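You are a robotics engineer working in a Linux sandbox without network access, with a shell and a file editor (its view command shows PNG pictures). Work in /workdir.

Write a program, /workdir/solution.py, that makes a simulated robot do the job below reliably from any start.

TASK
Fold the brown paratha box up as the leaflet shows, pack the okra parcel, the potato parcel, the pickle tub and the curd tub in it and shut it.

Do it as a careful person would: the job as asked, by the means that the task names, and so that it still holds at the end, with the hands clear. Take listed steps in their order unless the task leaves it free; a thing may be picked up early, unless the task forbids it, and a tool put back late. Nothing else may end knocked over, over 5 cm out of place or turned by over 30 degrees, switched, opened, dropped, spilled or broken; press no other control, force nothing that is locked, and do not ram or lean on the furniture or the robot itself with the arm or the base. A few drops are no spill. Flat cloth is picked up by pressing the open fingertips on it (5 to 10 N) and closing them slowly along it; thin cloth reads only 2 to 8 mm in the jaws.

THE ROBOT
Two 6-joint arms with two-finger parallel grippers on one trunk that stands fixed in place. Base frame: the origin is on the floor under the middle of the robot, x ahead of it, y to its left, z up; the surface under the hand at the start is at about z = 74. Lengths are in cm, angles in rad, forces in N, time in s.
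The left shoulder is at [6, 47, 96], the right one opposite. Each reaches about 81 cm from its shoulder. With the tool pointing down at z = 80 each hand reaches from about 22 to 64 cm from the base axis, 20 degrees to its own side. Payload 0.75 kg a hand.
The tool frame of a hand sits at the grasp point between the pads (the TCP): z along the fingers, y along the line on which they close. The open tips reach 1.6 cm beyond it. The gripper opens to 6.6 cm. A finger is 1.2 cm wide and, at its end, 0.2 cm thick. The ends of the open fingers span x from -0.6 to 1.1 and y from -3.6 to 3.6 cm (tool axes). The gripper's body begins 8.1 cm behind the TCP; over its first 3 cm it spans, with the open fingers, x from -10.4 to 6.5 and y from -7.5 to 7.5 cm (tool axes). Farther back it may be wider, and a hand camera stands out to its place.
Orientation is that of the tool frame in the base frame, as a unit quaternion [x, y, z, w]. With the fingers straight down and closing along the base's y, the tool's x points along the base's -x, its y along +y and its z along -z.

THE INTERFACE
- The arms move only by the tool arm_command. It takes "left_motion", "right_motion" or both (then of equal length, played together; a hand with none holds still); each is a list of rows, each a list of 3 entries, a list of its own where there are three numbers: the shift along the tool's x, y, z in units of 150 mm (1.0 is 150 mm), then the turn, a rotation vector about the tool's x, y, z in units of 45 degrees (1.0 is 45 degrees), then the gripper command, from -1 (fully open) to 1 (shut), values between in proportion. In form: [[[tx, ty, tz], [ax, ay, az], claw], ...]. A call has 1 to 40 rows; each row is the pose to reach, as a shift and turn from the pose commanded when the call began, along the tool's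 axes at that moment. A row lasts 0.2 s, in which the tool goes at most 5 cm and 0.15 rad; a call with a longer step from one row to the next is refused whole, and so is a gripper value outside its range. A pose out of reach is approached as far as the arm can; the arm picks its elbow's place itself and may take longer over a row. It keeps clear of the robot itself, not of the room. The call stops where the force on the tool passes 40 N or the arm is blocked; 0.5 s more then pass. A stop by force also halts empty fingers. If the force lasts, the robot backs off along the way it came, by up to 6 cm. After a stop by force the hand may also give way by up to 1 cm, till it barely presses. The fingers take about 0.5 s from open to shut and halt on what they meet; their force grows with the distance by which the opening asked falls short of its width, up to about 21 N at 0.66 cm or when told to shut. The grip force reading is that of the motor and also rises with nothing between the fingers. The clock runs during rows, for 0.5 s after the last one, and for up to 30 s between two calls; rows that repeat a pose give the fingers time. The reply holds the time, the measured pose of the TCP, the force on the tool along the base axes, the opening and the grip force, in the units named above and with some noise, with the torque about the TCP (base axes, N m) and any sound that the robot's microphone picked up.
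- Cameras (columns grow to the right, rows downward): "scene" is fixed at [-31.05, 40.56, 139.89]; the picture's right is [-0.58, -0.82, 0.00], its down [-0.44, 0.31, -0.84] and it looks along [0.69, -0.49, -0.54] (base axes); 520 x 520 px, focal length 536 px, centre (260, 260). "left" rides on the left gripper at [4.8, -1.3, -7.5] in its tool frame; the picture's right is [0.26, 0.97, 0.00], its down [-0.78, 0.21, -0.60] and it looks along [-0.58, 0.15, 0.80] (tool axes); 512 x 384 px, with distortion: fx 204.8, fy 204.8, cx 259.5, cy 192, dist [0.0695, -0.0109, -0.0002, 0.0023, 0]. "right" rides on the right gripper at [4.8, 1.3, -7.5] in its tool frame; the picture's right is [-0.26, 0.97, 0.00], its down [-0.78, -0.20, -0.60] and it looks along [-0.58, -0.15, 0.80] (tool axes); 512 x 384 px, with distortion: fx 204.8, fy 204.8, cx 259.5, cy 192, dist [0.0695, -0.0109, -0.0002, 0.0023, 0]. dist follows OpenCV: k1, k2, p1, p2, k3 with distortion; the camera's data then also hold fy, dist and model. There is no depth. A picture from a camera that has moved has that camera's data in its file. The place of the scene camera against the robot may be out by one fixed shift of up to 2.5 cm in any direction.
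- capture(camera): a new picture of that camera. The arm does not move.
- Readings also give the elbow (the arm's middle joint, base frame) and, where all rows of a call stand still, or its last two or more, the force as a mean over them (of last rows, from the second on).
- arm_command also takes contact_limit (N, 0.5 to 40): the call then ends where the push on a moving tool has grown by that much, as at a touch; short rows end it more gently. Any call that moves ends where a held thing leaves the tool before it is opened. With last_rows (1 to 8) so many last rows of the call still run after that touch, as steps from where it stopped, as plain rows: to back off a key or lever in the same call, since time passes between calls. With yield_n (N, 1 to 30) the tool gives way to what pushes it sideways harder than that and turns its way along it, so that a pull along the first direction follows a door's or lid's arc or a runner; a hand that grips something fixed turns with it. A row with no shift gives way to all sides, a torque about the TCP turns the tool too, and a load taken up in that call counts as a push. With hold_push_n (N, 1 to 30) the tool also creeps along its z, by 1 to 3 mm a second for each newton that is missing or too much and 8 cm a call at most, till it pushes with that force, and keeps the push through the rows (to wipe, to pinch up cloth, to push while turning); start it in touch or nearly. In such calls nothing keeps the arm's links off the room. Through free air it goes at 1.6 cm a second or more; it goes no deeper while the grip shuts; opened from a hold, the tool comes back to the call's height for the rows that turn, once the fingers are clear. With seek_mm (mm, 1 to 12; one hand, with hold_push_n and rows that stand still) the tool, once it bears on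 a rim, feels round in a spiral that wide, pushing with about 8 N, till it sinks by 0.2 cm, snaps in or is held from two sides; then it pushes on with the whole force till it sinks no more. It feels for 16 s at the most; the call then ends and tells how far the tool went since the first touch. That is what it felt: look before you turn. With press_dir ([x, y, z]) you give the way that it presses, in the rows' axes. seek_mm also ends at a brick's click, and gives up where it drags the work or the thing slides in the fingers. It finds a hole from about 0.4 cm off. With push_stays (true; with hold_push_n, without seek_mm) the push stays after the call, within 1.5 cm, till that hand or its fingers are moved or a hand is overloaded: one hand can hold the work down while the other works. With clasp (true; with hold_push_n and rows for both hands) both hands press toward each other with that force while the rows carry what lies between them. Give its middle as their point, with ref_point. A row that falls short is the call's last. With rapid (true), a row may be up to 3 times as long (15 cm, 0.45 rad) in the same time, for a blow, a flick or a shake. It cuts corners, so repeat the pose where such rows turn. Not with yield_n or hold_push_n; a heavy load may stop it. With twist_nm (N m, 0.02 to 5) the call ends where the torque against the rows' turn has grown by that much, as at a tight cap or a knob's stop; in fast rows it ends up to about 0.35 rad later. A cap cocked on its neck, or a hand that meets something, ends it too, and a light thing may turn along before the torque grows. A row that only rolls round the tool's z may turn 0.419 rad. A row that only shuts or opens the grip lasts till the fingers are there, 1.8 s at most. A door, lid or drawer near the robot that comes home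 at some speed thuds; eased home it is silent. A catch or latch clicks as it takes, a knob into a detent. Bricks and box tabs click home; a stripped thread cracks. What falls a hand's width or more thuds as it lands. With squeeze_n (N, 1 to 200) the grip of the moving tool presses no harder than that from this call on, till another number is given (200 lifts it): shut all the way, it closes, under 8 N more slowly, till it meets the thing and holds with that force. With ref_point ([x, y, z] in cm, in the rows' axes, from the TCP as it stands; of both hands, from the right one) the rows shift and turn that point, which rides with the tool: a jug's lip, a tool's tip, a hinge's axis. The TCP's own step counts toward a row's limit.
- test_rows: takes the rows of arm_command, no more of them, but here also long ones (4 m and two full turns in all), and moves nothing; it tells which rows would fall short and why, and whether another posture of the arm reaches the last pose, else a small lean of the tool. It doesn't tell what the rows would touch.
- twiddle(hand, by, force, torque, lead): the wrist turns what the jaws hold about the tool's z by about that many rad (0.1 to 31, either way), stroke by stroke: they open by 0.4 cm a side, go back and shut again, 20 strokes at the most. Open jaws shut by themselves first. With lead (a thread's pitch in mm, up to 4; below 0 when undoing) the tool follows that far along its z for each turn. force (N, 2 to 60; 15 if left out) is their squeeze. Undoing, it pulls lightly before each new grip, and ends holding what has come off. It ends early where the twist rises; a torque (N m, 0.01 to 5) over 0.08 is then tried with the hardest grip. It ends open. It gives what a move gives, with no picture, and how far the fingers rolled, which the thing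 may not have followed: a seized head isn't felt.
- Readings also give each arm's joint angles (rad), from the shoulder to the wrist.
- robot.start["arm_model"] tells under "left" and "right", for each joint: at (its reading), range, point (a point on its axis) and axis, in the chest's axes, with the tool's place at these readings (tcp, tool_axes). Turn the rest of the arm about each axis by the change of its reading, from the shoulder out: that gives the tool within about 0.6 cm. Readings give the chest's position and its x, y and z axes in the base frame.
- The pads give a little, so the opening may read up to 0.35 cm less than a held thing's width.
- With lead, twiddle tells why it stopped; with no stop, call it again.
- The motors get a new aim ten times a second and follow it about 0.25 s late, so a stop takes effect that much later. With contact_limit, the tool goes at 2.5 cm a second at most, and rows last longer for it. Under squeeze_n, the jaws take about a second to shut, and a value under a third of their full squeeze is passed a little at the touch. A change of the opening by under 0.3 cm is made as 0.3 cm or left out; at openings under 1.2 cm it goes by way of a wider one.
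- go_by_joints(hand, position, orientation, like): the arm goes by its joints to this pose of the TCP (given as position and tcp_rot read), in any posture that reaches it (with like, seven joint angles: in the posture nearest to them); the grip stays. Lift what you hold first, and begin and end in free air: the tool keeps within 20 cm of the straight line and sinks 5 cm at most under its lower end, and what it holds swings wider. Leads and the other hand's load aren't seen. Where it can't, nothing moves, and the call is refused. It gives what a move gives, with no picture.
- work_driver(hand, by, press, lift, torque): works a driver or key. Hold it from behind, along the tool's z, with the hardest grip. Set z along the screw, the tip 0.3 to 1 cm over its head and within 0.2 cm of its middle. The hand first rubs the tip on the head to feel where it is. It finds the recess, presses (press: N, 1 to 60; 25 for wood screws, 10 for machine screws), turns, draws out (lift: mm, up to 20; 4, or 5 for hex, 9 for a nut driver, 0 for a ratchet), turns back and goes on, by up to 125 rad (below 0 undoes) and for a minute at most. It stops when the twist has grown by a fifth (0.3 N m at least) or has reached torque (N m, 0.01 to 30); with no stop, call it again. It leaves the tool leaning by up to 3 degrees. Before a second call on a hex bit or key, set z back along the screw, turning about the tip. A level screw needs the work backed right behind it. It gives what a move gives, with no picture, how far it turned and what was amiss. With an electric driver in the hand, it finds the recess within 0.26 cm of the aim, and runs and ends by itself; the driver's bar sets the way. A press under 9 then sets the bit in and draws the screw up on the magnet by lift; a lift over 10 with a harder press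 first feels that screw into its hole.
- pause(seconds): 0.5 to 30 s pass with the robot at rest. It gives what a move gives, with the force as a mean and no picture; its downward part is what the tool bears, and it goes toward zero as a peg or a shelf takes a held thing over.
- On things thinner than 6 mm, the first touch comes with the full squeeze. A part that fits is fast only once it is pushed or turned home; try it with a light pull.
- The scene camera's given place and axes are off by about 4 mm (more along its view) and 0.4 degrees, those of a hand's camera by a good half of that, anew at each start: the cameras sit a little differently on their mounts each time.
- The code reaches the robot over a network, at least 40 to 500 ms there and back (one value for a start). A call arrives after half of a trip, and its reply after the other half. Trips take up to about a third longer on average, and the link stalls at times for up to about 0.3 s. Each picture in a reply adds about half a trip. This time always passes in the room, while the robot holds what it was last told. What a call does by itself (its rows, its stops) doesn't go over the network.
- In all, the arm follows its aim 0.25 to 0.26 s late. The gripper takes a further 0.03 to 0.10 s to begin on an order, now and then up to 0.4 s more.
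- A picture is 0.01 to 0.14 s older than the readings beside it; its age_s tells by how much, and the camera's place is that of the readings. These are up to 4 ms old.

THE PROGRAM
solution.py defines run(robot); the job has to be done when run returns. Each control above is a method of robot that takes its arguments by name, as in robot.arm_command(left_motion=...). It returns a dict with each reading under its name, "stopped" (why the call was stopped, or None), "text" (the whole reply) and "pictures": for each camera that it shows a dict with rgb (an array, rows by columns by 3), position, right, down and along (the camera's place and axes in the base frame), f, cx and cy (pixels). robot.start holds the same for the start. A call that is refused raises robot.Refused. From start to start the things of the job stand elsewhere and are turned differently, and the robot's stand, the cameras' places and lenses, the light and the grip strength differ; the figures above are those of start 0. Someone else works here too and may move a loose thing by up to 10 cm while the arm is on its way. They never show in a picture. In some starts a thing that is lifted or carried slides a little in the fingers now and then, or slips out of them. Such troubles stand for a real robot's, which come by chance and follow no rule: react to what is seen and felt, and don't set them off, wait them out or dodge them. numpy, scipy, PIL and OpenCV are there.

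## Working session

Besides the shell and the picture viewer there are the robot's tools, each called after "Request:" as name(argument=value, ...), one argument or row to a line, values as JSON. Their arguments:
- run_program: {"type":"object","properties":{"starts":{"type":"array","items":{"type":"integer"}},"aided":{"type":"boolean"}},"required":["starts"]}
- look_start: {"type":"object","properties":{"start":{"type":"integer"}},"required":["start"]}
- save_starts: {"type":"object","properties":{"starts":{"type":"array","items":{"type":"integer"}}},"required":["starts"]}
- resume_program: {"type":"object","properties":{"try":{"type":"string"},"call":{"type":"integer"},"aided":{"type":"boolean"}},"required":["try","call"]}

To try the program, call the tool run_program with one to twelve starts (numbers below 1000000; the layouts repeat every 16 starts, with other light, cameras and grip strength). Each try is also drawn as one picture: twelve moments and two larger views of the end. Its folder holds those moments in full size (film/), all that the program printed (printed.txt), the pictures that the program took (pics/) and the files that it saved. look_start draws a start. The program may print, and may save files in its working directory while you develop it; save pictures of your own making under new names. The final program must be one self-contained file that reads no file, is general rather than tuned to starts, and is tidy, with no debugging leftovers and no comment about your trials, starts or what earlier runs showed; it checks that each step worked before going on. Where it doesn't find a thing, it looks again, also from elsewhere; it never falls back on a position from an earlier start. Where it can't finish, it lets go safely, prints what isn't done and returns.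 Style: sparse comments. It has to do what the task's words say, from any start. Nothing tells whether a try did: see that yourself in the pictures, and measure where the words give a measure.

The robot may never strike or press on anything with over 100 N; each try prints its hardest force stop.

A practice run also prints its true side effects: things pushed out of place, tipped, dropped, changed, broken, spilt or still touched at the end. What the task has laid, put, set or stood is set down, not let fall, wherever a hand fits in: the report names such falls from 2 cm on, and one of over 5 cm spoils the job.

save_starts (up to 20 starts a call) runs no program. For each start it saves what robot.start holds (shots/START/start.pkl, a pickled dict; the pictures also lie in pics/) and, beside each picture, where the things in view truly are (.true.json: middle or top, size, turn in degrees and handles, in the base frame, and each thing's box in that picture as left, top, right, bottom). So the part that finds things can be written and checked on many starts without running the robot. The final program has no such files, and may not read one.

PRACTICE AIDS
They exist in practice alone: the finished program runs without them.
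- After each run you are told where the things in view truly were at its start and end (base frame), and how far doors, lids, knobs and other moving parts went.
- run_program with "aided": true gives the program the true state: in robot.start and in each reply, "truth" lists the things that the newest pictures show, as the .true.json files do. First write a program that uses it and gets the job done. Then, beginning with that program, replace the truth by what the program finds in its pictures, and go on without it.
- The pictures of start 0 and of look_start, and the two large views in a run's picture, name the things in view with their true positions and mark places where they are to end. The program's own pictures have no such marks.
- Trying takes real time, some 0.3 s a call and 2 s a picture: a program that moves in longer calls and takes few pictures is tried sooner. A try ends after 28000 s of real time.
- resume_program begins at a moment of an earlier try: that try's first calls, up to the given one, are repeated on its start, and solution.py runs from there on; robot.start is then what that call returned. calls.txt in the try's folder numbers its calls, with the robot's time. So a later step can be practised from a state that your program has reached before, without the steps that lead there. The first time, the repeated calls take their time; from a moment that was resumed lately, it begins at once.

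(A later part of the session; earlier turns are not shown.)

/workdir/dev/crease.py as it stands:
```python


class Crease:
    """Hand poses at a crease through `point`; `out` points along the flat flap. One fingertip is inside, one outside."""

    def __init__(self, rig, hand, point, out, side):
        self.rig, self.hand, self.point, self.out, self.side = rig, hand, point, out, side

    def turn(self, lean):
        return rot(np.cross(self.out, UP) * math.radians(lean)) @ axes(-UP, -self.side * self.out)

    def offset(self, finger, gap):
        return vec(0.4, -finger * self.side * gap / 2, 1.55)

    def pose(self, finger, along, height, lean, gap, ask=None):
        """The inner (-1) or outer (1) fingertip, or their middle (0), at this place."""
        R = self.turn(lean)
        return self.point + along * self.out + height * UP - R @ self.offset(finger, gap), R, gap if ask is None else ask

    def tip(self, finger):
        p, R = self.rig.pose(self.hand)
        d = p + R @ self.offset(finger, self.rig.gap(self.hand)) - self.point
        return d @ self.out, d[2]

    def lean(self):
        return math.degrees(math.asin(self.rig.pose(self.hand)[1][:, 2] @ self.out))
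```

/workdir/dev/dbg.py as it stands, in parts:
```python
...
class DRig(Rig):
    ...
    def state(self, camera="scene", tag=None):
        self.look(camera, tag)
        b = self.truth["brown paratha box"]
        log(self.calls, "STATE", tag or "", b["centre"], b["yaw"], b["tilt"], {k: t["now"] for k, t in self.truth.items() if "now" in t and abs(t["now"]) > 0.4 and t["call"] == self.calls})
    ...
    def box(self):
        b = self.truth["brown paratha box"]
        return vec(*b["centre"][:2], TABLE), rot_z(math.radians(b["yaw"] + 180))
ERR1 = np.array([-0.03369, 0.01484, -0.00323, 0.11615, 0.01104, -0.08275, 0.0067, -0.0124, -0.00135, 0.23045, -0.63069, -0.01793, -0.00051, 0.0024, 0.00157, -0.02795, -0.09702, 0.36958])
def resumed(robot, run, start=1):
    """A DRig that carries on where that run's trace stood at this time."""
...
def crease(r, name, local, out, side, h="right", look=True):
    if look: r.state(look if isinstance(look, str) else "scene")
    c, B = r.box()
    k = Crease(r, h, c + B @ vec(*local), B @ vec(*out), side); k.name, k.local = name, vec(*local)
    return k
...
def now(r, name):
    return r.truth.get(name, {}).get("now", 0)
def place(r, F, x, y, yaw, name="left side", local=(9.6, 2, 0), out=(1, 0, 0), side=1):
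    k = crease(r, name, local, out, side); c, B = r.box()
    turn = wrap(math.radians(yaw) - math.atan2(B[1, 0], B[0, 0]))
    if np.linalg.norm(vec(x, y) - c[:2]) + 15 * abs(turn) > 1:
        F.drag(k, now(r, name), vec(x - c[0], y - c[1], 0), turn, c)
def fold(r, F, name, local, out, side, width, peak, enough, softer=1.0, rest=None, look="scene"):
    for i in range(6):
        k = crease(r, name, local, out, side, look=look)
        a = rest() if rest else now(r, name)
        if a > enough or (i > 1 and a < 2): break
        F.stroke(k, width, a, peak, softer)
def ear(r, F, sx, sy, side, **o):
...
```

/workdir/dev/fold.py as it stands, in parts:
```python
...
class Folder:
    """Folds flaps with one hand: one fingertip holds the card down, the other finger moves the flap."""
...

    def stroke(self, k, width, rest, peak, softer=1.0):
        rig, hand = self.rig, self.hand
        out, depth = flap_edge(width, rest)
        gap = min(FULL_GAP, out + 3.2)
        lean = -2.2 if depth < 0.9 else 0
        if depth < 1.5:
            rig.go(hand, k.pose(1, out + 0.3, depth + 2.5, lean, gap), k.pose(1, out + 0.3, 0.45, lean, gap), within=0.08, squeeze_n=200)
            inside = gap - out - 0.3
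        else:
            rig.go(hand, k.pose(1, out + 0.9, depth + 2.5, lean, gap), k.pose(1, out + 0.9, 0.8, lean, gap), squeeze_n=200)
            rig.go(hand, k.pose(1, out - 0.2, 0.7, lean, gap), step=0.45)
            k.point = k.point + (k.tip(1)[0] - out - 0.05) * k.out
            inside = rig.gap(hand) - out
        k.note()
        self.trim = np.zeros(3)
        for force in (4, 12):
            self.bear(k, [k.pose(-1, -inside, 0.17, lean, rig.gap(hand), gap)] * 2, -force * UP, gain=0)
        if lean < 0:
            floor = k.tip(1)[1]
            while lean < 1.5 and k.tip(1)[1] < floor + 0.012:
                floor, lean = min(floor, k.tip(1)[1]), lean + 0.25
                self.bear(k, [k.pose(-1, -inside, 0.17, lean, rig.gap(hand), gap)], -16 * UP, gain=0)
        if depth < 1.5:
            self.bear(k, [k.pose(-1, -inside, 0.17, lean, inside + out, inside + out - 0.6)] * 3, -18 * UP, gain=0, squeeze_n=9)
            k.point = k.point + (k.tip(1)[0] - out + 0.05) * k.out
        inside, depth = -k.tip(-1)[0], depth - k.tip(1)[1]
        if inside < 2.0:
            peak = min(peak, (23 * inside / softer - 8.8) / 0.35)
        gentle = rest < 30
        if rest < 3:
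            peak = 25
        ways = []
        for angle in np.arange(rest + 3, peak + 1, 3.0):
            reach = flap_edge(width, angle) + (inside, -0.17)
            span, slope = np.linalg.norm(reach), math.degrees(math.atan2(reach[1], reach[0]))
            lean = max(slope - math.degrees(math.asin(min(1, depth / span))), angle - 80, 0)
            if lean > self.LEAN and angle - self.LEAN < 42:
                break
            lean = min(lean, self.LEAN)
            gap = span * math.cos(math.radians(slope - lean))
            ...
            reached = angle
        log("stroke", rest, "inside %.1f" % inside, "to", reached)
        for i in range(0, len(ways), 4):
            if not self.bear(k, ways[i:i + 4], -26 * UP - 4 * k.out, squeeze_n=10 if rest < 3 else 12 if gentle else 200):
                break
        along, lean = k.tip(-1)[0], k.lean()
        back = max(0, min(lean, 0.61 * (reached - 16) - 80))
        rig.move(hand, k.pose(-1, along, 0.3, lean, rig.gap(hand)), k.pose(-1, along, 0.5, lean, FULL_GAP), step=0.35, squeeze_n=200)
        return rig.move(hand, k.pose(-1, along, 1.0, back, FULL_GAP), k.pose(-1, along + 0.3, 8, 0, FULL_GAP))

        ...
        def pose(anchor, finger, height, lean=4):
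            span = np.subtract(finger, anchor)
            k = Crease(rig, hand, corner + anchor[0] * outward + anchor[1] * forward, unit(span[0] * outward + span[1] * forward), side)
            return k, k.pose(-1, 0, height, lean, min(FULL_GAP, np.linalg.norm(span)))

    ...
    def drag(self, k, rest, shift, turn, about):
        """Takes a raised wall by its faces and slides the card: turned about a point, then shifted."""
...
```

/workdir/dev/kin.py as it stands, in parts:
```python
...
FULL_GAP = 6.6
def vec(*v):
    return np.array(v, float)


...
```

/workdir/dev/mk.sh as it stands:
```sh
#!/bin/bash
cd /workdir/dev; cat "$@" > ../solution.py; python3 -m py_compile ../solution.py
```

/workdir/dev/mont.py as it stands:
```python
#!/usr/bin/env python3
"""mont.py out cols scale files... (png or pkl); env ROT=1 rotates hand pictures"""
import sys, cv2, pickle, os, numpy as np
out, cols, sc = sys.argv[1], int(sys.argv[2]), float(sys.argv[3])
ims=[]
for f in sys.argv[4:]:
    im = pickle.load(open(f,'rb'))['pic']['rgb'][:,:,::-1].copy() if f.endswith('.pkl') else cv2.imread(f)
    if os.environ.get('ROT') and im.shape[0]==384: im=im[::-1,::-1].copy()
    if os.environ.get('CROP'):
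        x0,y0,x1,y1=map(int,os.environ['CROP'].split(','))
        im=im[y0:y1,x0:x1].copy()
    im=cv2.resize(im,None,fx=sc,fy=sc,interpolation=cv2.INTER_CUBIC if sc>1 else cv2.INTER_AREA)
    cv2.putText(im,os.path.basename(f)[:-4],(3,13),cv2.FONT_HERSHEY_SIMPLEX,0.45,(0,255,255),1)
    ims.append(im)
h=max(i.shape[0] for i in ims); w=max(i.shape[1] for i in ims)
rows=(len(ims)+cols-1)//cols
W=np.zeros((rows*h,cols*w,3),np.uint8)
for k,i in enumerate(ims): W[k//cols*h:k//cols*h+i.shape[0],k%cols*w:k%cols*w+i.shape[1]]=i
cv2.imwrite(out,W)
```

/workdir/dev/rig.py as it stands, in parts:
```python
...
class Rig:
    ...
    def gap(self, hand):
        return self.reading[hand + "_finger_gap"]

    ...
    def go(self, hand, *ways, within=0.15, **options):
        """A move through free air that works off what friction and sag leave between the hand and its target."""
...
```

View /workdir/v/m.png

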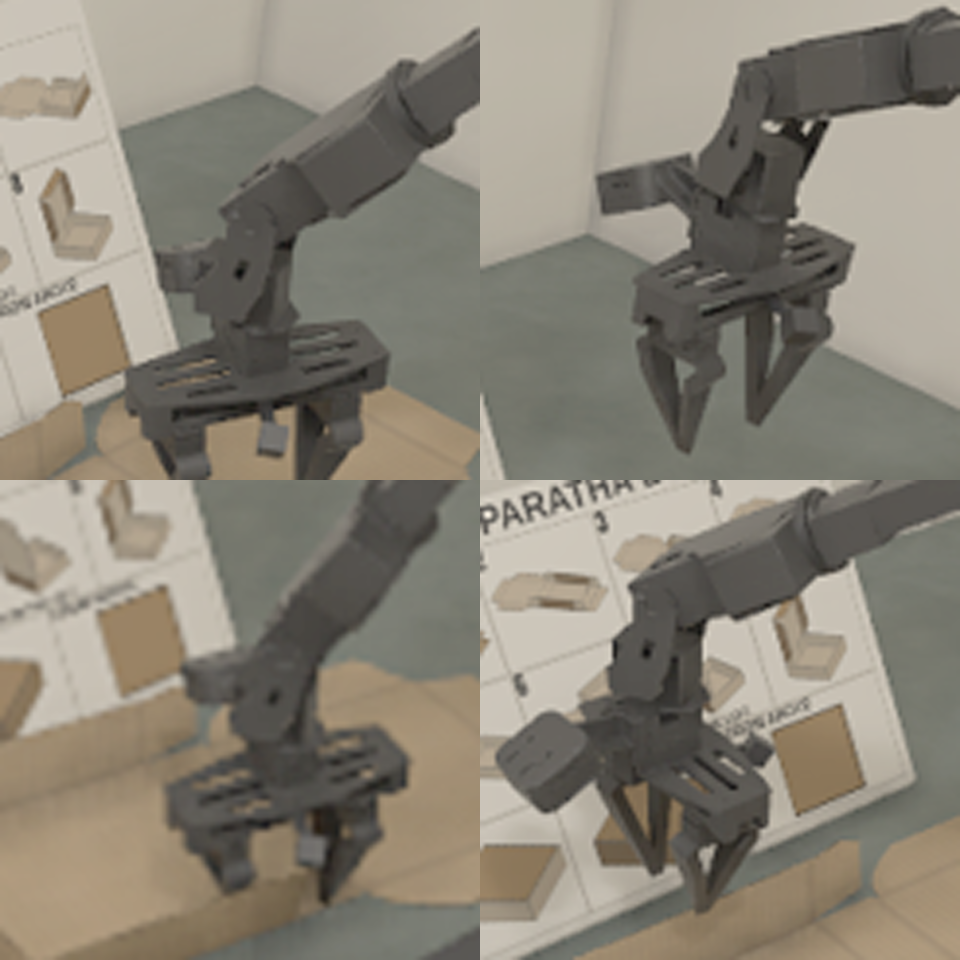

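```bash
cd /workdir
tail -3 runs/035_start1/calls.txt | cut -c1-200; cat dev/lg.sh
cat > dev/e18.py <<'EOF'
def run(robot):
    r = resumed(robot, "035_start1"); h = "right"
    r.arms[h].error = ERR1
    F = Folder(r, h)
    r.state()
    k = crease(r, "right side", (-9.6, 0, 0), (-1, 0, 0), -1); c, B = r.box()
    F.drag(k, 66, vec(0, -2, 0), 0, c)
    place(r, F, 38, -32, 0)
    fold(r, F, "inner wall", (-2, 15.375, 0), (0, 1, 0), -1, 5.315, 152, 65, softer=0.5, rest=lambda: now(r, "inner wall") + now(r, "wall top"), look="right")
    r.state("scene")
EOF
cd dev; ./mk.sh kin.py rig.py crease.py fold.py dbg.py e18.py
```

```text
205 317.2 s capture
206 319.4 s arm_command
207 319.6 s capture
#!/bin/bash
d=$(ls -d /workdir/runs/*/ | tail -${2:-1} | head -1); echo $d
sed -e 's/  */ /g' -e 's/\[ /[/g' -e 's/ \]/]/g' $d/log.txt | grep -E "${1:-.}" | cut -c1-${W:-220}
```

Request:
resume_program(
  try="035_start1",
  call=207,
  aided=true,
)

```text
start 1: the program ran to its end; ended at 377 s after 46 calls; force stops 0; side effects: none; picture: runs/036_start1/film.png
truly, at the start (base frame, cm): brown paratha box middle [32.5, -30.1, 74.1], turned -174.0 degrees; okra parcel middle [46.1, 9.1, 75.6], turned 133.0 degrees; brown paratha box inside top [32.5, -30.2, 74.2], turned -174.0 degrees; potato parcel middle [41.4, 14.1, 75.6], turned 135.0 degrees; pickle tub middle [37.4, 0.5, 75.8], turned 134.0 degrees; curd tub middle [32.4, 5.7, 75.8], turned 134.0 degrees; brown paratha box left side middle [44.7, -28.9, 74.1], turned to 0.0 degrees (shut 90.0, open 0.0); brown paratha box front wall middle [31.2, -17.6, 74.1], turned to -0.0 degrees (shut 90.0, open 0.0); brown paratha box left front ear middle [43.3, -16.3, 74.1], turned to -0.0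 degrees (shut 90.0, open 0.0); brown paratha box wall top middle [30.9, -14.8, 74.1], turned to -0.0 degrees (shut 90.0, open 0.0); brown paratha box inner wall middle [30.6, -12.0, 74.1], turned to -0.0 degrees (shut 90.0, open 0.0); brown paratha box back wall middle [33.8, -42.6, 74.1], turned to -0.0 degrees (shut 90.0, open 0.0); brown paratha box right side middle [20.4, -31.4, 74.1], turned to 0.0 degrees (shut 90.0, open 0.0); brown paratha box left back ear middle [45.9, -41.3, 74.1], turned to 0.0 degrees (shut 90.0, open 0.0); order tray middle [40.3, 8.3, 74.6], turned 134.0 degrees; leaflet middle [65.2, -33.4, 87.3], turned -88.0 degrees
truly, at the end (base frame, cm): brown paratha box middle [37.8, -32.7, 74.1], turned -180.0 degrees; okra parcel middle [46.1, 9.2, 75.6], turned 133.0 degrees; brown paratha box inside top [37.8, -32.9, 74.2], turned -180.0 degrees; potato parcel middle [41.5, 14.2, 75.6], turned 135.0 degrees; pickle tub middle [37.4, 0.6, 75.8], turned 134.0 degrees; curd tub middle [32.4, 5.8, 75.8], turned 134.0 degrees; brown paratha box inner wall middle [37.8, -14.5, 74.1], turned to 0.0 degrees (shut 90.0, open 0.0); brown paratha box wall top middle [37.8, -17.3, 74.1], turned to 0.4 degrees (shut 90.0, open 0.0); brown paratha box front wall middle [37.8, -20.2, 74.1], turned to -0.0 degrees (shut 90.0, open 0.0); brown paratha box right front ear middle [30.7, -22.2, 77.0], turned to 73.9 degrees (shut 90.0, open 0.0); brown paratha box left front ear middle [45.0, -21.9, 77.0], turned to 68.1 degrees (shut 90.0, open 0.0); brown paratha box right side middle [27.9, -32.8, 76.7], turned to 82.4 degrees (shut 90.0, open 0.0); brown paratha box left side middle [47.8, -32.7, 76.7], turned to 82.7 degrees (shut 90.0, open 0.0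); order tray middle [40.3, 8.4, 74.6], turned 134.0 degrees; brown paratha box right back ear middle [30.6, -43.0, 77.0], turned to 78.7 degrees (shut 90.0, open 0.0); brown paratha box left back ear middle [45.1, -43.1, 77.0], turned to 76.1 degrees (shut 90.0, open 0.0)
truly, parts that move: brown paratha box left side turns from 90 (shut) to 0 (open) degrees: 0 at the start, 0 to 90.9 on the way, 82.7 at the end; brown paratha box front wall turns from 90 (shut) to 0 (open) degrees: -0 at the start, -0.2 to 0.4 on the way, -0 at the end; brown paratha box left front ear turns from 90 (shut) to 0 (open) degrees: -0 at the start, -15 to 129.6 on the way, 68.1 at the end; brown paratha box wall top turns from 90 (shut) to 0 (open) degrees: -0 at the start, -0.1 to 12.6 on the way, 0.4 at the end; brown paratha box inner wall turns from 90 (shut) to 0 (open) degrees: -0 at the start, -0.1 to 13.5 on the way, 0 at the end; brown paratha box back wall turns from 90 (shut) to 0 (open) degrees: -0 at the start, -0.2 to 0.5 on the way, -0 at the end; brown paratha box right side turns from 90 (shut) to 0 (open) degrees: 0 at the start, 0 to 92.9 on the way, 82.4 at the end; brown paratha box left back ear turns from 90 (shut) to 0 (open) degrees: 0 at the start, 0 to 76.4 on the way, 76.1 at the end
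```

```bash
cd /workdir; W=170 dev/lg.sh '^T|stroke|STATE|stopped|reach'
```

```text
/workdir/runs/036_start1/
205 STATE [39.0, -26.7, 74.1] 179.0 0 {'right back ear': 78.9, 'right lid wing': 1.2, 'left back ear': 76.4, 'lid flap': 0.6, 'right side': 66.2, 'left side': 66.0}
206 STATE [39.0, -26.7, 74.1] 179.0 0 {'right back ear': 78.9, 'right lid wing': 1.2, 'left back ear': 76.4, 'lid flap': 0.6, 'right side': 66.2, 'left side': 66.0}
213 STATE [39.1, -28.5, 74.1] 179.0 0 {'right back ear': 78.9, 'right lid wing': 1.2, 'right side': 82.9, 'left side': 66.1, 'right front ear': 74.0, 'left front ear': 68
222 STATE [37.9, -32.4, 74.1] 180.0 0 {'right back ear': 78.8, 'right side': 82.4, 'left side': 82.8, 'right front ear': 74.0, 'left front ear': 68.2}
T 226 [-0.95 0.57] [5.51 0.34] L-2 g 6.46 0.0 flap 0.3 [0.1 0.8 -2.8] M6 off 0.0 180.0 
T 227 [-0.93 0.2] [5.5 -0.02] L-2 g 6.43 0.1 flap 0.3 [-1.4 -1.2 9.8] M22 off 0.0 180.0 
T 228 [-0.92 0.17] [5.51 -0.02] L-2 g 6.43 0.0 flap 0.3 [-2.4 -1.9 18.3] M62 off 0.0 180.0 
T 229 [-0.92 0.16] [5.51 -0.02] L-2 g 6.43 0.1 flap 0.3 [2.3 3.5 21.8] M-37 off 0.0 180.0 
T 230 [-0.93 0.15] [5.5 -0.01] L-1 g 6.43 0.0 flap 0.3 [4.5 5.9 16.2] M-65 off 0.0 180.0 
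T 231 [-0.94 0.13] [5.33 -0.01] L-1 g 6.27 9.3 flap 0.3 [2.7 3.9 18.1] M-62 off 0.0 180.0 
stroke 0.7 inside 1.0 to 24.7
T 232 [-0.96 0.16] [5.17 1.12] L9 g 6.21 8.5 flap 6.8 [6.1 9.3 25.1] M-76 off 0.1 180.0 
T 233 [-1. 0.18] [4.81 2.17] L19 g 6.14 7.8 flap 13.4 [2.1 6.1 24.6] M-65 off 0.1 180.0 
236 STATE [37.8, -32.7, 74.1] -180.0 0 {'right back ear': 78.7, 'left back ear': 76.1, 'right side': 82.4, 'left side': 82.7, 'right front ear': 73.9, 'left front ear': 6
T 238 [-1.06 0.7] [5.5 0.41] L-3 g 6.56 0.1 flap -0.0 [-1.2 -2.9 1.7] M-6 off 0.0 -180.0 
T 239 [-0.89 0.24] [5.6 -0.03] L-2 g 6.5 0.2 flap -0.0 [-2.7 -3.4 9.7] M21 off 0.0 -180.0 
T 240 [-0.88 0.21] [5.62 -0.02] L-2 g 6.5 0.1 flap -0.0 [-1.5 -3.2 19.4] M40 off 0.0 -180.0 
T 241 [-0.88 0.17] [5.64 -0.02] L-2 g 6.53 0.0 flap -0.0 [1.3 2.3 20.1] M-3 off 0.0 -180.0 
T 242 [-0.9 0.15] [5.63 -0.03] L-2 g 6.53 0.0 flap -0.0 [1.8 1.8 18.8] M-36 off 0.0 -180.0 
T 243 [-0.89 0.15] [5.64 -0.01] L-1 g 6.53 0.0 flap -0.0 [4.3 5. 16.3] M-60 off 0.0 -180.0 
T 244 [-0.89 0.16] [5.28 0.02] L-1 g 6.18 6.1 flap -0.0 [4. 4.2 16.1] M-62 off 0.0 -180.0 
stroke 0.1 inside 0.9 to 24.099999999999998
T 245 [-0.91 0.14] [5.15 1.13] L9 g 6.14 7.8 flap 6.8 [6.4 9. 23.2] M-65 off 0.0 -180.0 
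T 246 [-0.93 0.2] [4.77 2.25] L20 g 6.05 8.3 flap 13.5 [1.7 3.9 26.1] M-69 off 0.0 -180.0 
249 STATE [37.8, -32.7, 74.1] -180.0 0 {'right back ear': 78.7, 'left back ear': 76.1, 'right side': 82.4, 'left side': 82.7, 'right front ear': 73.9, 'left front ear': 6
250 STATE [37.8, -32.7, 74.1] -180.0 0 {'right back ear': 78.7, 'left back ear': 76.1, 'right side': 82.4, 'left side': 82.7, 'right front ear': 73.9, 'left front ear': 6
```

```bash
cd /workdir; sed -i 's/            peak = 25$/            peak = 27 \/ softer/; s/gentle = rest < 30/gentle = rest < 30 \/ softer/' dev/fold.py; grep -n "capture" runs/036_start1/calls.txt | tail -6
cat > dev/e18.py <<'EOF'
def run(robot):
    r = resumed(robot, "036_start1"); h = "right"
    r.arms[h].error = ERR1
    F = Folder(r, h)
    fold(r, F, "inner wall", (-2, 15.375, 0), (0, 1, 0), -1, 5.315, 152, 65, softer=0.5, rest=lambda: now(r, "inner wall") + now(r, "wall top"), look="right")
    r.state("scene")
EOF
cd dev; ./mk.sh kin.py rig.py crease.py fold.py dbg.py e18.py
```

```text
209:209 320.1 s capture
216:216 331.7 s capture
225:225 342.6 s capture
239:239 361.6 s capture
252:252 376.9 s capture
253:253 377.2 s capture
```

Request:
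resume_program(
  try="036_start1",
  call=253,
  aided=true,
)

```text
start 1: the program ran to its end; ended at 450 s after 52 calls; force stops 0; side effects: none; picture: runs/037_start1/film.png
truly, at the start (base frame, cm): brown paratha box middle [32.5, -30.1, 74.1], turned -174.0 degrees; okra parcel middle [46.1, 9.1, 75.6], turned 133.0 degrees; brown paratha box inside top [32.5, -30.2, 74.2], turned -174.0 degrees; potato parcel middle [41.4, 14.1, 75.6], turned 135.0 degrees; pickle tub middle [37.4, 0.5, 75.8], turned 134.0 degrees; curd tub middle [32.4, 5.7, 75.8], turned 134.0 degrees; brown paratha box left side middle [44.7, -28.9, 74.1], turned to 0.0 degrees (shut 90.0, open 0.0); brown paratha box front wall middle [31.2, -17.6, 74.1], turned to -0.0 degrees (shut 90.0, open 0.0); brown paratha box left front ear middle [43.3, -16.3, 74.1], turned to -0.0 degrees (shut 90.0, open 0.0); brown paratha box wall top middle [30.9, -14.8, 74.1], turned to -0.0 degrees (shut 90.0, open 0.0); brown paratha box inner wall middle [30.6, -12.0, 74.1], turned to -0.0 degrees (shut 90.0, open 0.0); brown paratha box back wall middle [33.8, -42.6, 74.1], turned to -0.0 degrees (shut 90.0, open 0.0); brown paratha box right side middle [20.4, -31.4, 74.1], turned to 0.0 degrees (shut 90.0, open 0.0); brown paratha box left back ear middle [45.9, -41.3, 74.1], turned to 0.0 degrees (shut 90.0, open 0.0); order tray middle [40.3, 8.3, 74.6], turned 134.0 degrees; leaflet middle [65.2, -33.4, 87.3], turned -88.0 degrees
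truly, at the end (base frame, cm): brown paratha box middle [38.0, -33.7, 74.1], turned -179.0 degrees; okra parcel middle [46.1, 9.2, 75.6], turned 133.0 degrees; brown paratha box inside top [38.0, -33.9, 74.2], turned -179.0 degrees; potato parcel middle [41.5, 14.2, 75.6], turned 135.0 degrees; pickle tub middle [37.4, 0.6, 75.8], turned 134.0 degrees; curd tub middle [32.4, 5.8, 75.8], turned 134.0 degrees; brown paratha box inner wall middle [37.9, -18.0, 76.8], turned to 85.7 degrees (shut 90.0, open 0.0); brown paratha box right front ear middle [30.8, -23.4, 77.0], turned to 75.1 degrees (shut 90.0, open 0.0); brown paratha box front wall middle [37.9, -21.2, 74.1], turned to 1.0 degrees (shut 90.0, open 0.0); brown paratha box left front ear middle [45.2, -22.9, 77.0], turned to 68.8 degrees (shut 90.0, open 0.0); brown paratha box right side middle [28.1, -33.9, 76.7], turned to 82.1 degrees (shut 90.0, open 0.0); brown paratha box left side middle [48.0, -33.6, 76.7], turned to 81.6 degrees (shut 90.0, open 0.0); brown paratha box right back ear middle [30.9, -44.1, 77.0], turned to 78.4 degrees (shut 90.0, open 0.0); order tray middle [40.3, 8.4, 74.6], turned 134.0 degrees; brown paratha box left back ear middle [45.5, -44.1, 77.1], turned to 75.7 degrees (shut 90.0, open 0.0); brown paratha box back wall middle [38.2, -46.3, 74.1], turned to -0.3 degrees (shut 90.0, open 0.0)
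truly, parts that move: brown paratha box left side turns from 90 (shut) to 0 (open) degrees: 0 at the start, 0 to 90.4 on the way, 81.6 at the end; brown paratha box front wall turns from 90 (shut) to 0 (open) degrees: -0 at the start, -4.7 to 1.2 on the way, 1 at the end; brown paratha box left front ear turns from 90 (shut) to 0 (open) degrees: -0 at the start, -0 to 81.5 on the way, 68.8 at the end; brown paratha box wall top turns from 90 (shut) to 0 (open) degrees: -0 at the start, -0.6 to 12.6 on the way, 1.3 at the end; brown paratha box inner wall turns from 90 (shut) to 0 (open) degrees: -0 at the start, -0 to 155.4 on the way, 85.7 at the end; brown paratha box back wall turns from 90 (shut) to 0 (open) degrees: -0 at the start, -0.3 to 0.1 on the way, -0.3 at the end; brown paratha box right side turns from 90 (shut) to 0 (open) degrees: 0 at the start, 0 to 89.8 on the way, 82.1 at the end; brown paratha box left back ear turns from 90 (shut) to 0 (open) degrees: 0 at the start, 0 to 76.4 on the way, 75.7 at the end
```

```bash
cd /workdir; W=130 dev/lg.sh '^T|stroke|STATE|stopped|reach'
```

```text
/workdir/runs/037_start1/
249 STATE [37.8, -32.7, 74.1] -180.0 0 {'right front ear': 73.9, 'left front ear': 68.1, 'right side': 82.4, 'left side': 82.7, 'r
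T 251 [-0.84 0.78] [5.5 0.55] L-2 g 6.34 0.1 flap 0.0 [-2. -3.2 1.8] M9 off 0.0 -180.0 
T 252 [-0.85 0.19] [5.45 -0.03] L-2 g 6.3 0.2 flap 0.0 [-1.8 -1. 11.5] M23 off 0.0 -180.0 
T 253 [-0.87 0.17] [5.47 -0.04] L-2 g 6.34 0.0 flap 0.0 [-1.2 -1.3 17.2] M67 off 0.0 -180.0 
T 254 [-0.87 0.15] [5.47 -0.03] L-2 g 6.34 0.1 flap 0.0 [0.6 1.9 18.3] M-11 off 0.0 -180.0 
T 255 [-0.87 0.15] [5.47 -0.01] L-1 g 6.34 0.1 flap 0.0 [2.1 3.5 18.5] M-69 off 0.0 -180.0 
T 256 [-0.88 0.14] [5.23 -0.01] L-1 g 6.11 9.7 flap 0.0 [0.4 1.1 21.5] M-60 off 0.0 -180.0 
stroke 0.4 inside 0.8 to 54.400000000000006
T 257 [-0.9 0.15] [5.1 1.11] L9 g 6.08 7.9 flap 6.8 [3.4 7.3 24.7] M-77 off -0.0 -180.0 
T 258 [-0.92 0.19] [4.72 2.19] L19 g 5.98 10.1 flap 13.4 [0.1 2.5 26.8] M-76 off -0.0 -180.0 
T 259 [-0.53 0.3] [4.18 3.09] L31 g 5.47 7.0 flap 25.4 [1.9 6.7 14.7] M-5 off 0.1 -180.0 
T 260 [-0.15 0.22] [3.69 3.6] L41 g 5.12 5.0 flap 38.5 [-1.4 1.1 27.1] M-35 off 0.2 -180.0 
T 261 [-0.15 0.22] [3.31 3.92] L47 g 5.06 7.5 flap 46.3 [-0.1 2.1 25.8] M-19 off 0.2 -180.0 
264 STATE [37.9, -33.1, 74.1] -180.0 0 {'inner wall': 19.9, 'wall top': -0.6, 'right front ear': 73.8, 'left front ear': 68.0, 'ri
T 270 [-1.32 0.75] [5.14 0.76] L0 g 6.46 0.2 flap 18.7 [1.2 2.1 0.4] M-4 off 0.0 -179.0 
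T 271 [-1.41 0.15] [5.05 0.13] L-0 g 6.46 0.1 flap 17.7 [-0.1 1.1 6.8] M-29 off 0.1 -179.0 
T 272 [-1.42 0.15] [5.04 0.13] L-0 g 6.46 0.0 flap 17.7 [0.6 2.9 17.5] M-68 off 0.1 -179.0 
stroke 19.299999999999997 inside 1.6 to 79.3
T 273 [-1.42 0.17] [4.71 1.14] L9 g 6.21 9.2 flap 29.6 [4.2 7. 21.3] M-58 off 0.1 -179.0 
T 274 [-1.45 0.2] [4.26 2.11] L19 g 6.02 10.2 flap 41.0 [2.1 3.9 25.6] M-55 off 0.1 -179.0 
T 275 [-1.11 0.26] [3.74 2.85] L28 g 5.5 7.0 flap 50.7 [0.6 5.7 15.2] M9 off 0.2 -179.0 
T 276 [-0.82 0.23] [3.21 3.38] L38 g 5.12 5.3 flap 60.2 [-1.5 1.8 25.5] M-23 off 0.3 -179.0 
T 277 [-0.67 0.28] [2.55 3.8] L48 g 4.77 5.9 flap 73.3 [1.6 5.4 22.] M5 off 0.3 -179.0 
280 STATE [37.8, -33.7, 74.1] -179.0 0 {'inner wall': 34.5, 'right front ear': 73.7, 'left front ear': 67.9, 'right side': 82.4, '
T 284 [-2.31 0.68] [4.19 0.71] L0 g 6.5 0.4 flap 34.5 [3.1 4.5 -3.7] M-6 off -0.3 -179.0 
T 285 [-2.18 0.18] [4.32 0.2] L0 g 6.5 0.5 flap 33.7 [1.2 0.9 1.7] M-4 off 0.0 -179.0 
T 286 [-2.2 0.16] [4.3 0.2] L0 g 6.5 0.0 flap 33.7 [-0.6 0.9 17.3] M-64 off 0.0 -179.0 
stroke 34.9 inside 2.2 to 151.9
T 287 [-2.22 0.15] [3.2 0.94] L8 g 5.47 0.1 flap 52.5 [4.3 5.1 20.2] M-60 off 0.0 -179.0 
T 288 [-2.23 0.17] [2.63 1.58] L16 g 5.06 0.1 flap 62.7 [1.9 4.3 23.] M-60 off 0.0 -179.0 
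T 289 [-2.28 0.21] [2.3 2.27] L24 g 5.02 0.1 flap 68.7 [-1.6 2.7 23.4] M-51 off 0.0 -179.0 
T 290 [-2.28 0.24] [1.56 2.65] L32 g 4.54 0.0 flap 79.7 [0.6 3.2 20.9] M-29 off 0.0 -179.0 
T 291 [-2.3 0.22] [0.56 2.64] L40 g 3.74 0.1 flap 96.4 [-0.1 1.3 28.9] M-23 off 0.0 -179.0 
T 292 [-2.33 0.2] [-0.11 2.64] L48 g 3.3 0.0 flap 107.4 [0.4 2.6 23.7] M-2 off -0.1 -179.0 
T 293 [-2.33 0.18] [-0.89 1.81] L48 g 2.18 0.1 flap 119.6 [-0.4 5.2 23.8] M12 off -0.1 -179.0 
T 294 [-2.31 0.19] [-1.5 1.1] L48 g 1.22 0.0 flap 143.2 [-0.1 4. 25.1] M20 off -0.1 -179.0 
T 295 [-2.3 0.17] [-1.74 0.82] L49 g 0.86 20.6 flap 154.0 [0.2 3.9 23.9] M40 off -0.1 -179.0 
T 296 [-2.3 0.17] [-1.76 0.8] L49 g 0.83 19.9 flap 155.4 [-1.1 3.1 28.7] M45 off -0.1 -179.0 
299 STATE [38.0, -33.7, 74.1] -179.0 0 {'inner wall': 85.7, 'wall top': 1.3, 'front wall': 1.0, 'right front ear': 75.1, 'left fro
300 STATE [38.0, -33.7, 74.1] -179.0 0 {'inner wall': 85.7, 'front wall': 1.0, 'right front ear': 75.1, 'left front ear': 68.8, 'r
```

```bash
cd /workdir; grep -vE '^T|STATE|stroke' runs/037_start1/log.txt | sed -E 's/at .*F/F/; s/\|.*\] +[-0-9.]+ 0//; s/l[bf]e=[0-9]+ //g; s/r[bf]e=[0-9]+ //g' | awk '{$2="";print}' | sed -n '9,52p' | cut -c1-110; python3 - <<'EOF'
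import pickle
d=pickle.load(open('/workdir/runs/037_start1/p299.pkl','rb'))
for k in ('wall top','inner wall','front wall','brown paratha box'): print(d['truth'][k])
EOF
python3 dev/mont.py v/m.png 2 1.2 runs/037_start1/p299.pkl runs/037_start1/p300.pkl
```

```text
256  r 3 F [ 0.4 1.1 21.5] gap 6.11 9.7 ls=83 rs=82 wt=1
257  r 4 F [ 3.4 7.3 24.7] gap 6.08 7.9 iw=7 ls=83 rs=82 wt=7
258  r 4 F [ 0.1 2.5 26.8] gap 5.98 10.1 iw=13 ls=83 rs=82 wt=13
259  r 4 F [ 1.9 6.7 14.7] gap 5.47 7.0 iw=25 ls=83 rs=82 wt=12
260  r 4 F [-1.4 1.1 27.1] gap 5.12 5.0 iw=38 ls=83 rs=82 wt=8
261  r 2 F [-0.1 2.1 25.8] gap 5.06 7.5 iw=46 ls=83 rs=82 wt=6
262  r 4 F [ 0.1 -1.1 -3.6] gap 6.46 0.2 iw=20 ls=83 rs=82
263  r 13 F [-0.5 -0.1 -3. ] gap 6.46 0.1 iw=20 ls=83 rs=82
265  r 3 F [0.1 0.8 2.4] gap 6.46 0.1 iw=20 ls=83 rs=82
266  r 1 F [-2. -2.3 2. ] gap 6.46 0.0 iw=20 ls=83 rs=82
267  r 1 F [ 1.6 2.9 -3.1] gap 6.46 0.0 iw=20 ls=83 rs=82
268  r 1 F [ 1.7 1.8 -3. ] gap 6.46 0.1 iw=20 ls=83 rs=82
269  r 3 F [ 3.2 5.4 -2.3] gap 6.46 0.2 iw=20 ls=83 rs=82
270  r 1 F [1.2 2.1 0.4] gap 6.46 0.2 iw=19 ls=83 rs=82
271  r 2 F [-0.1 1.1 6.8] gap 6.46 0.1 iw=18 ls=83 rs=82
272  r 2 F [ 0.6 2.9 17.5] gap 6.46 0.0 iw=18 ls=83 rs=82
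273  r 4 F [ 4.2 7. 21.3] gap 6.21 9.2 iw=30 ls=83 rs=82 wt=1
274  r 4 F [ 2.1 3.9 25.6] gap 6.02 10.2 iw=41 ls=83 rs=82 wt=3
275  r 4 F [ 0.6 5.7 15.2] gap 5.5 7.0 iw=51 ls=83 rs=82 wt=5
276  r 4 F [-1.5 1.8 25.5] gap 5.12 5.3 iw=60 ls=83 rs=82 wt=6
277  r 4 F [ 1.6 5.4 22. ] gap 4.77 5.9 iw=73 ls=83 rs=82 wt=3
278  r 5 F [-0.9 -0.7 -3.9] gap 6.5 0.1 iw=34 ls=83 rs=82
279  r 13 F [ 0.7 0.7 -2.5] gap 6.5 0.1 iw=34 ls=83 rs=82
281  r 3 F [ 0.5 -0.4 2.2] gap 6.5 0.1 iw=34 ls=83 rs=82
282  r 1 F [-2.5 -2.5 1.5] gap 6.5 0.1 iw=34 ls=83 rs=82
283  r 3 F [ 3. 3.2 -3.4] gap 6.5 0.5 iw=34 ls=83 rs=82
284  r 1 F [ 3.1 4.5 -3.7] gap 6.5 0.4 fw=1 iw=34 ls=83 rs=82
285  r 2 F [1.2 0.9 1.7] gap 6.5 0.5 iw=34 ls=83 rs=82
286  r 2 F [-0.6 0.9 17.3] gap 6.5 0.0 iw=34 ls=83 rs=82
287  r 4 F [ 4.3 5.1 20.2] gap 5.47 0.1 iw=52 ls=83 rs=82 wt=6
288  r 4 F [ 1.9 4.3 23. ] gap 5.06 0.1 iw=63 ls=83 rs=82 wt=8
289  r 4 F [-1.6 2.7 23.4] gap 5.02 0.1 iw=69 ls=83 rs=82 wt=10
290  r 4 F [ 0.6 3.2 20.9] gap 4.54 0.0 iw=80 ls=83 rs=82 wt=11
291  r 4 F [-0.1 1.3 28.9] gap 3.74 0.1 iw=96 ls=83 rs=82 wt=10
292  r 4 F [ 0.4 2.6 23.7] gap 3.3 0.0 iw=107 ls=83 rs=82 wt=9
293  r 4 F [-0.4 5.2 23.8] gap 2.18 0.1 iw=120 ls=83 rs=82 wt=10
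294  r 4 F [-0.1 4. 25.1] gap 1.22 0.0 iw=143 ls=82 rs=82 wt=8
295  r 4 F [ 0.2 3.9 23.9] gap 0.86 20.6 iw=154 ls=82 rs=82 wt=5
296  r 3 F [-1.1 3.1 28.7] gap 0.83 19.9 iw=155 ls=82 rs=82 wt=4
297  r 10 F [ 0.6 -0.2 -4. ] gap 6.46 0.1 | [38.4, -33.6, 74.7] -179.0 2 fw=-5 iw=86 ls=82 rs=82 wt=1
298  r 11 F [ 0.2 0.1 -0.9] gap 6.46 0.1 fw=1 iw=86 ls=82 rs=82 wt=1
{'name': 'brown paratha box wall top', 'centre': [37.9, -18.3, 74.2], 'moves': 'turns', 'axis': [1.0, 0.01, 0.0], 'pivot': [37.9, -18.6, 74.2], 'now': 1.3, 'shut_open': [90.0, 0.0], 'call': 299}
{'name': 'brown paratha box inner wall', 'centre': [37.9, -18.0, 76.8], 'handles': [[37.9, -18.0, 78.5]], 'moves': 'turns', 'axis': [1.0, 0.01, 0.0], 'pivot': [37.9, -18.1, 74.2], 'now': 85.7, 'shut_open': [90.0, 0.0], 'call': 299}
{'name': 'brown paratha box front wall', 'centre': [37.9, -21.2, 74.1], 'moves': 'turns', 'axis': [1.0, 0.01, 0.0], 'pivot': [37.9, -23.8, 74.1], 'now': 1.0, 'shut_open': [90.0, 0.0], 'call': 299}
{'name': 'brown paratha box', 'centre': [38.0, -33.7, 74.1], 'size': [19.2, 19.9, 0.2], 'yaw': -179.0, 'tilt': 0, 'foot_top_z': [74.0, 74.2], 'call': 299}
```

View /workdir/v/m.png

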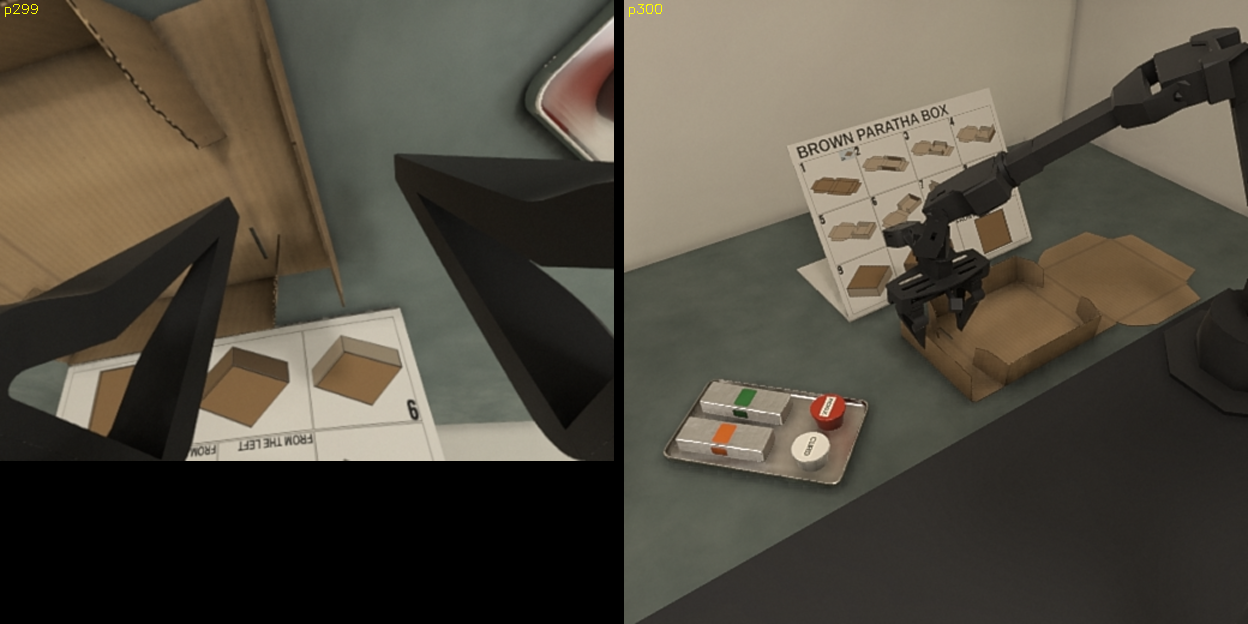

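```bash
cd /workdir
python3 - <<'EOF'
import pickle,numpy as np
np.set_printoptions(precision=1,suppress=True,linewidth=200)
T=pickle.load(open('runs/037_start1/trace.pkl','rb'))
prev=None
for t in T:
    if 255<=t['call']<=261 or 271<=t['call']<=277 or 286<=t['call']<=296:
        print(t['call'],'dq',1000*(t['q']-prev['q']),'cmd-q',1000*(t['cmd']-t['q']),'load',1000*t['loads']['right'],'lead',1000*t['lead'],'sag',1000*t['sags']['right'][1:3],t['force'])
    prev=t
EOF
```

```text
255 dq [ 0. -1.  3.  1. -7. -4.] cmd-q [  4.6  14.5  20.9  16.2   6.4 -15.5] load [ 0.  27.9 15.1  3.8 -3.1  1.3] lead [-4.   1.9  9.   6.  -9.  -7. ] sag [-11.3  -8.9] [ 2.1  3.5 18.5]
256 dq [-3. -2.  2.  4.  2. -5.] cmd-q [  7.3  18.9  21.5  12.6   3.6 -10.6] load [ 0.  31.3 17.   4.3 -3.5  1.5] lead [-4.   1.1  9.   6.  -9.  -7. ] sag [-11.3  -8.9] [ 0.4  1.1 21.5]
257 dq [ -63.  -73.  138.  208. -185. -224.] cmd-q [-9.5 25.1 32.4  5.3 14.8 -6.7] load [-16.9  47.8  32.8  -1.7   3.7   0.6] lead [ -4. -10.   9.   6.  -9.  -7.] sag [-11.3  -8.9] [ 3.4  7.3 24.7]
258 dq [ -73.  -47.  117.  347. -126. -375.] cmd-q [-9.  23.5 29.2  1.7  7.6 -9.2] load [-16.9  46.1  28.6  -6.    1.1  -2.2] lead [ -4. -10.   9.   6.  -9.  -7.] sag [-11.3  -8.9] [ 0.1  2.5 26.8]
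259 dq [ -82.  -14.  103.  508.  -19. -544.] cmd-q [-10.4  19.8  24.8 -27.    6.4   8.1] load [-19.9  44.6  28.   -9.9  -5.4  -3.4] lead [ -4.  -10.    9.    6.    3.2  -7. ] sag [-11.3  -8.9] [ 1.9  6.7 14.7]
260 dq [ -81.   29.   71.  413.  104. -475.] cmd-q [-13.3  33.9  27.3 -26.   -1.7   6.6] load [-18.3  48.2  25.5 -12.1 -17.8  -5.5] lead [-4. 10.  9.  6.  9. -7.] sag [-11.3  -8.9] [-1.4  1.1 27.1]
261 dq [ -41.   26.   27.  133.   89. -168.] cmd-q [-18.1  31.4  28.2 -21.5 -10.    0.7] load [-21.   47.6  25.9 -13.6 -22.9  -5.3] lead [-4. 10.  9.  6.  9. -7.] sag [-11.3  -8.9] [-0.1  2.1 25.8]
271 dq [ 0. 12.  2.  0. -7.  7.] cmd-q [  3.7  -0.5   8.6  10.9   6.  -13.2] load [ 0.   6.8  3.8  0.8 -0.7  0.3] lead [-4. 10.  9. -5. -9. -7.] sag [-18.5  -1.5] [-0.1  1.1  6.8]
272 dq [ 0.  0.  3. -2. -5.  2.] cmd-q [  3.7  13.2  13.2  14.6   9.7 -14.6] load [ 0.  20.5 11.3  2.5 -2.   0.9] lead [-4. 10.  9. -5. -9. -7.] sag [-18.5  -1.5] [ 0.6  2.9 17.5]
273 dq [ -63.  -61.  112.  203. -146. -220.] cmd-q [-8.9 19.9 34.6  8.4 13.  -1.4] load [-17.   46.8  32.   -1.7   3.4   0.6] lead [ -4. -10.   9.   6.  -9.  -7.] sag [-18.5  -1.5] [ 4.2  7.  21.3]
274 dq [ -70.  -44.  108.  321. -116. -349.] cmd-q [-8.1 23.5 26.  -8.4 15.2  8.7] load [-18.8  47.8  29.1  -6.1   0.6  -2.5] lead [ -4. -10.   9.   6.  -9.  -7.] sag [-18.5  -1.5] [ 2.1  3.9 25.6]
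275 dq [ -75.  -14.   88.  431.  -24. -468.] cmd-q [-11.7  19.   23.3 -25.8   4.5  18.1] load [-23.   46.3  26.4  -9.6  -6.   -4.7] lead [ -4.  -10.    9.    6.   -5.8  -7. ] sag [-18.5  -1.5] [ 0.6  5.7 15.2]
276 dq [ -80.   23.   62.  389.   85. -447.] cmd-q [ -8.9  31.7  31.3 -27.   -6.4  20.5] load [-20.6  50.6  26.1 -12.1 -16.4  -6.1] lead [-4. 10.  9.  6.  9. -7.] sag [-18.5  -1.5] [-1.5  1.8 25.5]
277 dq [ -75.   47.   49.  257.  145. -318.] cmd-q [-16.7  27.3  29.6 -30.9 -14.6  16.6] load [-21.8  50.1  24.6 -13.8 -26.2  -6.4] lead [-4. 10.  9.  6.  9. -7.] sag [-18.5  -1.5] [ 1.6  5.4 22. ]
286 dq [-3.  0.  2.  5. -2. -7.] cmd-q [ 6.8 12.6 13.5  9.7  8.5 -6. ] load [ 0.  19.9 10.9  2.5 -1.9  0.9] lead [-4.  10.   9.  -4.7 -9.  -7. ] sag [-23.2   6. ] [-0.6  0.9 17.3]
287 dq [ -65.  -54.  106.  189. -131. -210.] cmd-q [-4.  17.7 27.8 12.3 13.3 -0.8] load [-17.   45.4  31.   -1.5   3.    0.6] lead [ -4. -10.   9.   6.  -9.  -7.] sag [-23.2   6. ] [ 4.3  5.1 20.2]
288 dq [ -63.  -35.   88.  267.  -96. -291.] cmd-q [-9.  20.  24.2  2.7 14.8 -2.7] load [-22.9  48.   29.8  -6.6   0.9  -2.4] lead [ -4. -10.   9.   6.  -9.  -7.] sag [-23.2   6. ] [ 1.9  4.3 23. ]
289 dq [ -66.  -16.   73.  363.  -37. -396.] cmd-q [-13.2  20.   23.8 -24.    9.8  15.3] load [-25.8  48.7  28.4  -9.9  -4.5  -4.1] lead [ -4. -10.   9.   6.  -9.  -7.] sag [-23.2   6. ] [-1.6  2.7 23.4]
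290 dq [ -73.    7.   59.  344.   44. -397.] cmd-q [-10.5  29.2  26.9 -30.   10.1  24.8] load [-25.2  50.2  29.6 -12.7 -11.8  -4.5] lead [-4.   0.4  9.   6.   9.  -7. ] sag [-23.2   6. ] [ 0.6  3.2 20.9]
291 dq [ -81.   35.   46.  261.  107. -315.] cmd-q [ -4.5  32.4  25.1 -34.4 -14.4  24. ] load [-27.8  52.3  28.  -15.  -22.6  -5.7] lead [-4. 10.  9.  6.  9. -7.] sag [-23.2   6. ] [-0.1  1.3 28.9]
292 dq [ -62.   52.   26.  161.  125. -220.] cmd-q [-18.5  26.   23.  -31.5 -17.4  15.4] load [-32.7  48.6  23.5 -15.1 -30.8  -5.8] lead [-4. 10.  9.  6.  9. -7.] sag [-23.2   6. ] [ 0.4  2.6 23.7]
293 dq [-16.  18.   3.  14.  18. -35.] cmd-q [-21.6  25.   23.1 -30.3 -21.1  15.2] load [-36.2  49.8  23.1 -15.3 -33.6  -5.9] lead [-4. 10.  9.  6.  9. -7.] sag [-23.2   6. ] [-0.4  5.2 23.8]
294 dq [-11.  10.   2.   7.   3. -21.] cmd-q [-18.2  28.1  22.5 -33.2 -21.7  17.4] load [-33.3  51.   22.8 -15.2 -34.8  -5.3] lead [-4. 10.  9.  6.  9. -7.] sag [-23.2   6. ] [-0.1  4.  25.1]
295 dq [ -5.   7.   0.   5.   9. -12.] cmd-q [-19.8  29.2  23.3 -35.9 -29.5  18. ] load [-33.2  51.6  22.6 -15.2 -35.9  -4.7] lead [-4. 10.  9.  6.  9. -7.] sag [-23.2   6. ] [ 0.2  3.9 23.9]
296 dq [-2.  4.  2.  4.  3. -7.] cmd-q [-21.2  29.5  21.8 -39.3 -33.   20.5] load [-33.9  53.   22.9 -15.4 -37.2  -4.6] lead [-4. 10.  9.  6.  9. -7.] sag [-23.2   6. ] [-1.1  3.1 28.7]
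```

```bash
cd /workdir; python3 - <<'EOF'
s=open('dev/fold.py').read()
s=s.replace("def stroke(self, k, width, rest, peak, softer=1.0):","def stroke(self, k, width, rest, peak, overhang=0.0, rim=0.0):")
s=s.replace("""        if depth < 1.5:
            rig.go(hand, k.pose(1, out + 0.3, depth + 2.5, lean, gap), k.pose(1, out + 0.3, 0.45, lean, gap), within=0.08, squeeze_n=200)
            inside = gap - out - 0.3
        else:
            rig.go(hand, k.pose(1, out + 0.9, depth + 2.5, lean, gap), k.pose(1, out + 0.9, 0.8, lean, gap), squeeze_n=200)
            rig.go(hand, k.pose(1, out - 0.2, 0.7, lean, gap), step=0.45)
            k.point = k.point + (k.tip(1)[0] - out - 0.05) * k.out
            inside = rig.gap(hand) - out
""","""        if depth + rim < 1.5:
            rig.go(hand, k.pose(1, out + 0.3, depth + 2.5, lean, gap), k.pose(1, out + 0.3, 0.45, lean, gap), within=0.08, squeeze_n=200)
            inside = gap - out - 0.3
        else:
            far = out + overhang
            rig.go(hand, k.pose(1, far + 0.9, depth + rim + 2.5, lean, gap), k.pose(1, far + 0.9, 0.8, lean, gap), squeeze_n=200)
            rig.go(hand, k.pose(1, far - 0.2, 0.6, lean, gap), step=0.45)
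            k.point = k.point + (k.tip(1)[0] - far - 0.05) * k.out
            inside = rig.gap(hand) - far
""")
s=s.replace("""        if inside < 2.0:
            peak = min(peak, (23 * inside / softer - 8.8) / 0.35)
        gentle = rest < 30 / softer
        if rest < 3:
            peak = 27 / softer
""","""        gentle = inside < 2.0
        if gentle:
            peak = min(peak, 40 + 25 * inside)
""")
s=s.replace("k.pose(-1, along + 0.3, 8, 0, FULL_GAP))","k.pose(-1, along + 0.3, 8 + 0.6 * rim, 0, FULL_GAP))")
open('dev/fold.py','w').write(s)
s=open('dev/dbg.py').read()
s=s.replace("peak, enough, softer=1.0, rest=None, look=\"scene\"):","peak, enough, rest=None, look=\"scene\"):").replace("F.stroke(k, width, a, peak, softer)","F.stroke(k, width, a, peak)")
open('dev/dbg.py','w').write(s)
EOF
tail -2 runs/037_start1/calls.txt
cat > dev/e19.py <<'EOF'
def run(robot):
    r = resumed(robot, "037_start1"); h = "right"
    r.arms[h].error = ERR1
    F = Folder(r, h)
    for i in range(4):
        k = crease(r, "front wall", (-2, 9.95, 0), (0, 1, 0), -1, look="right")
        a = now(r, "front wall"); c = a + now(r, "inner wall") + now(r, "wall top")
        if a > 40 or (i > 1 and a < 2): break
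        F.stroke(k, 5.72, a, 92, overhang=max(0, 5.1 * math.cos(math.radians(c + 2))), rim=5.1)
    r.state("scene")
EOF
cd dev; ./mk.sh kin.py rig.py crease.py fold.py dbg.py e19.py
```

```text
304 449.2 s capture
305 449.5 s capture
```

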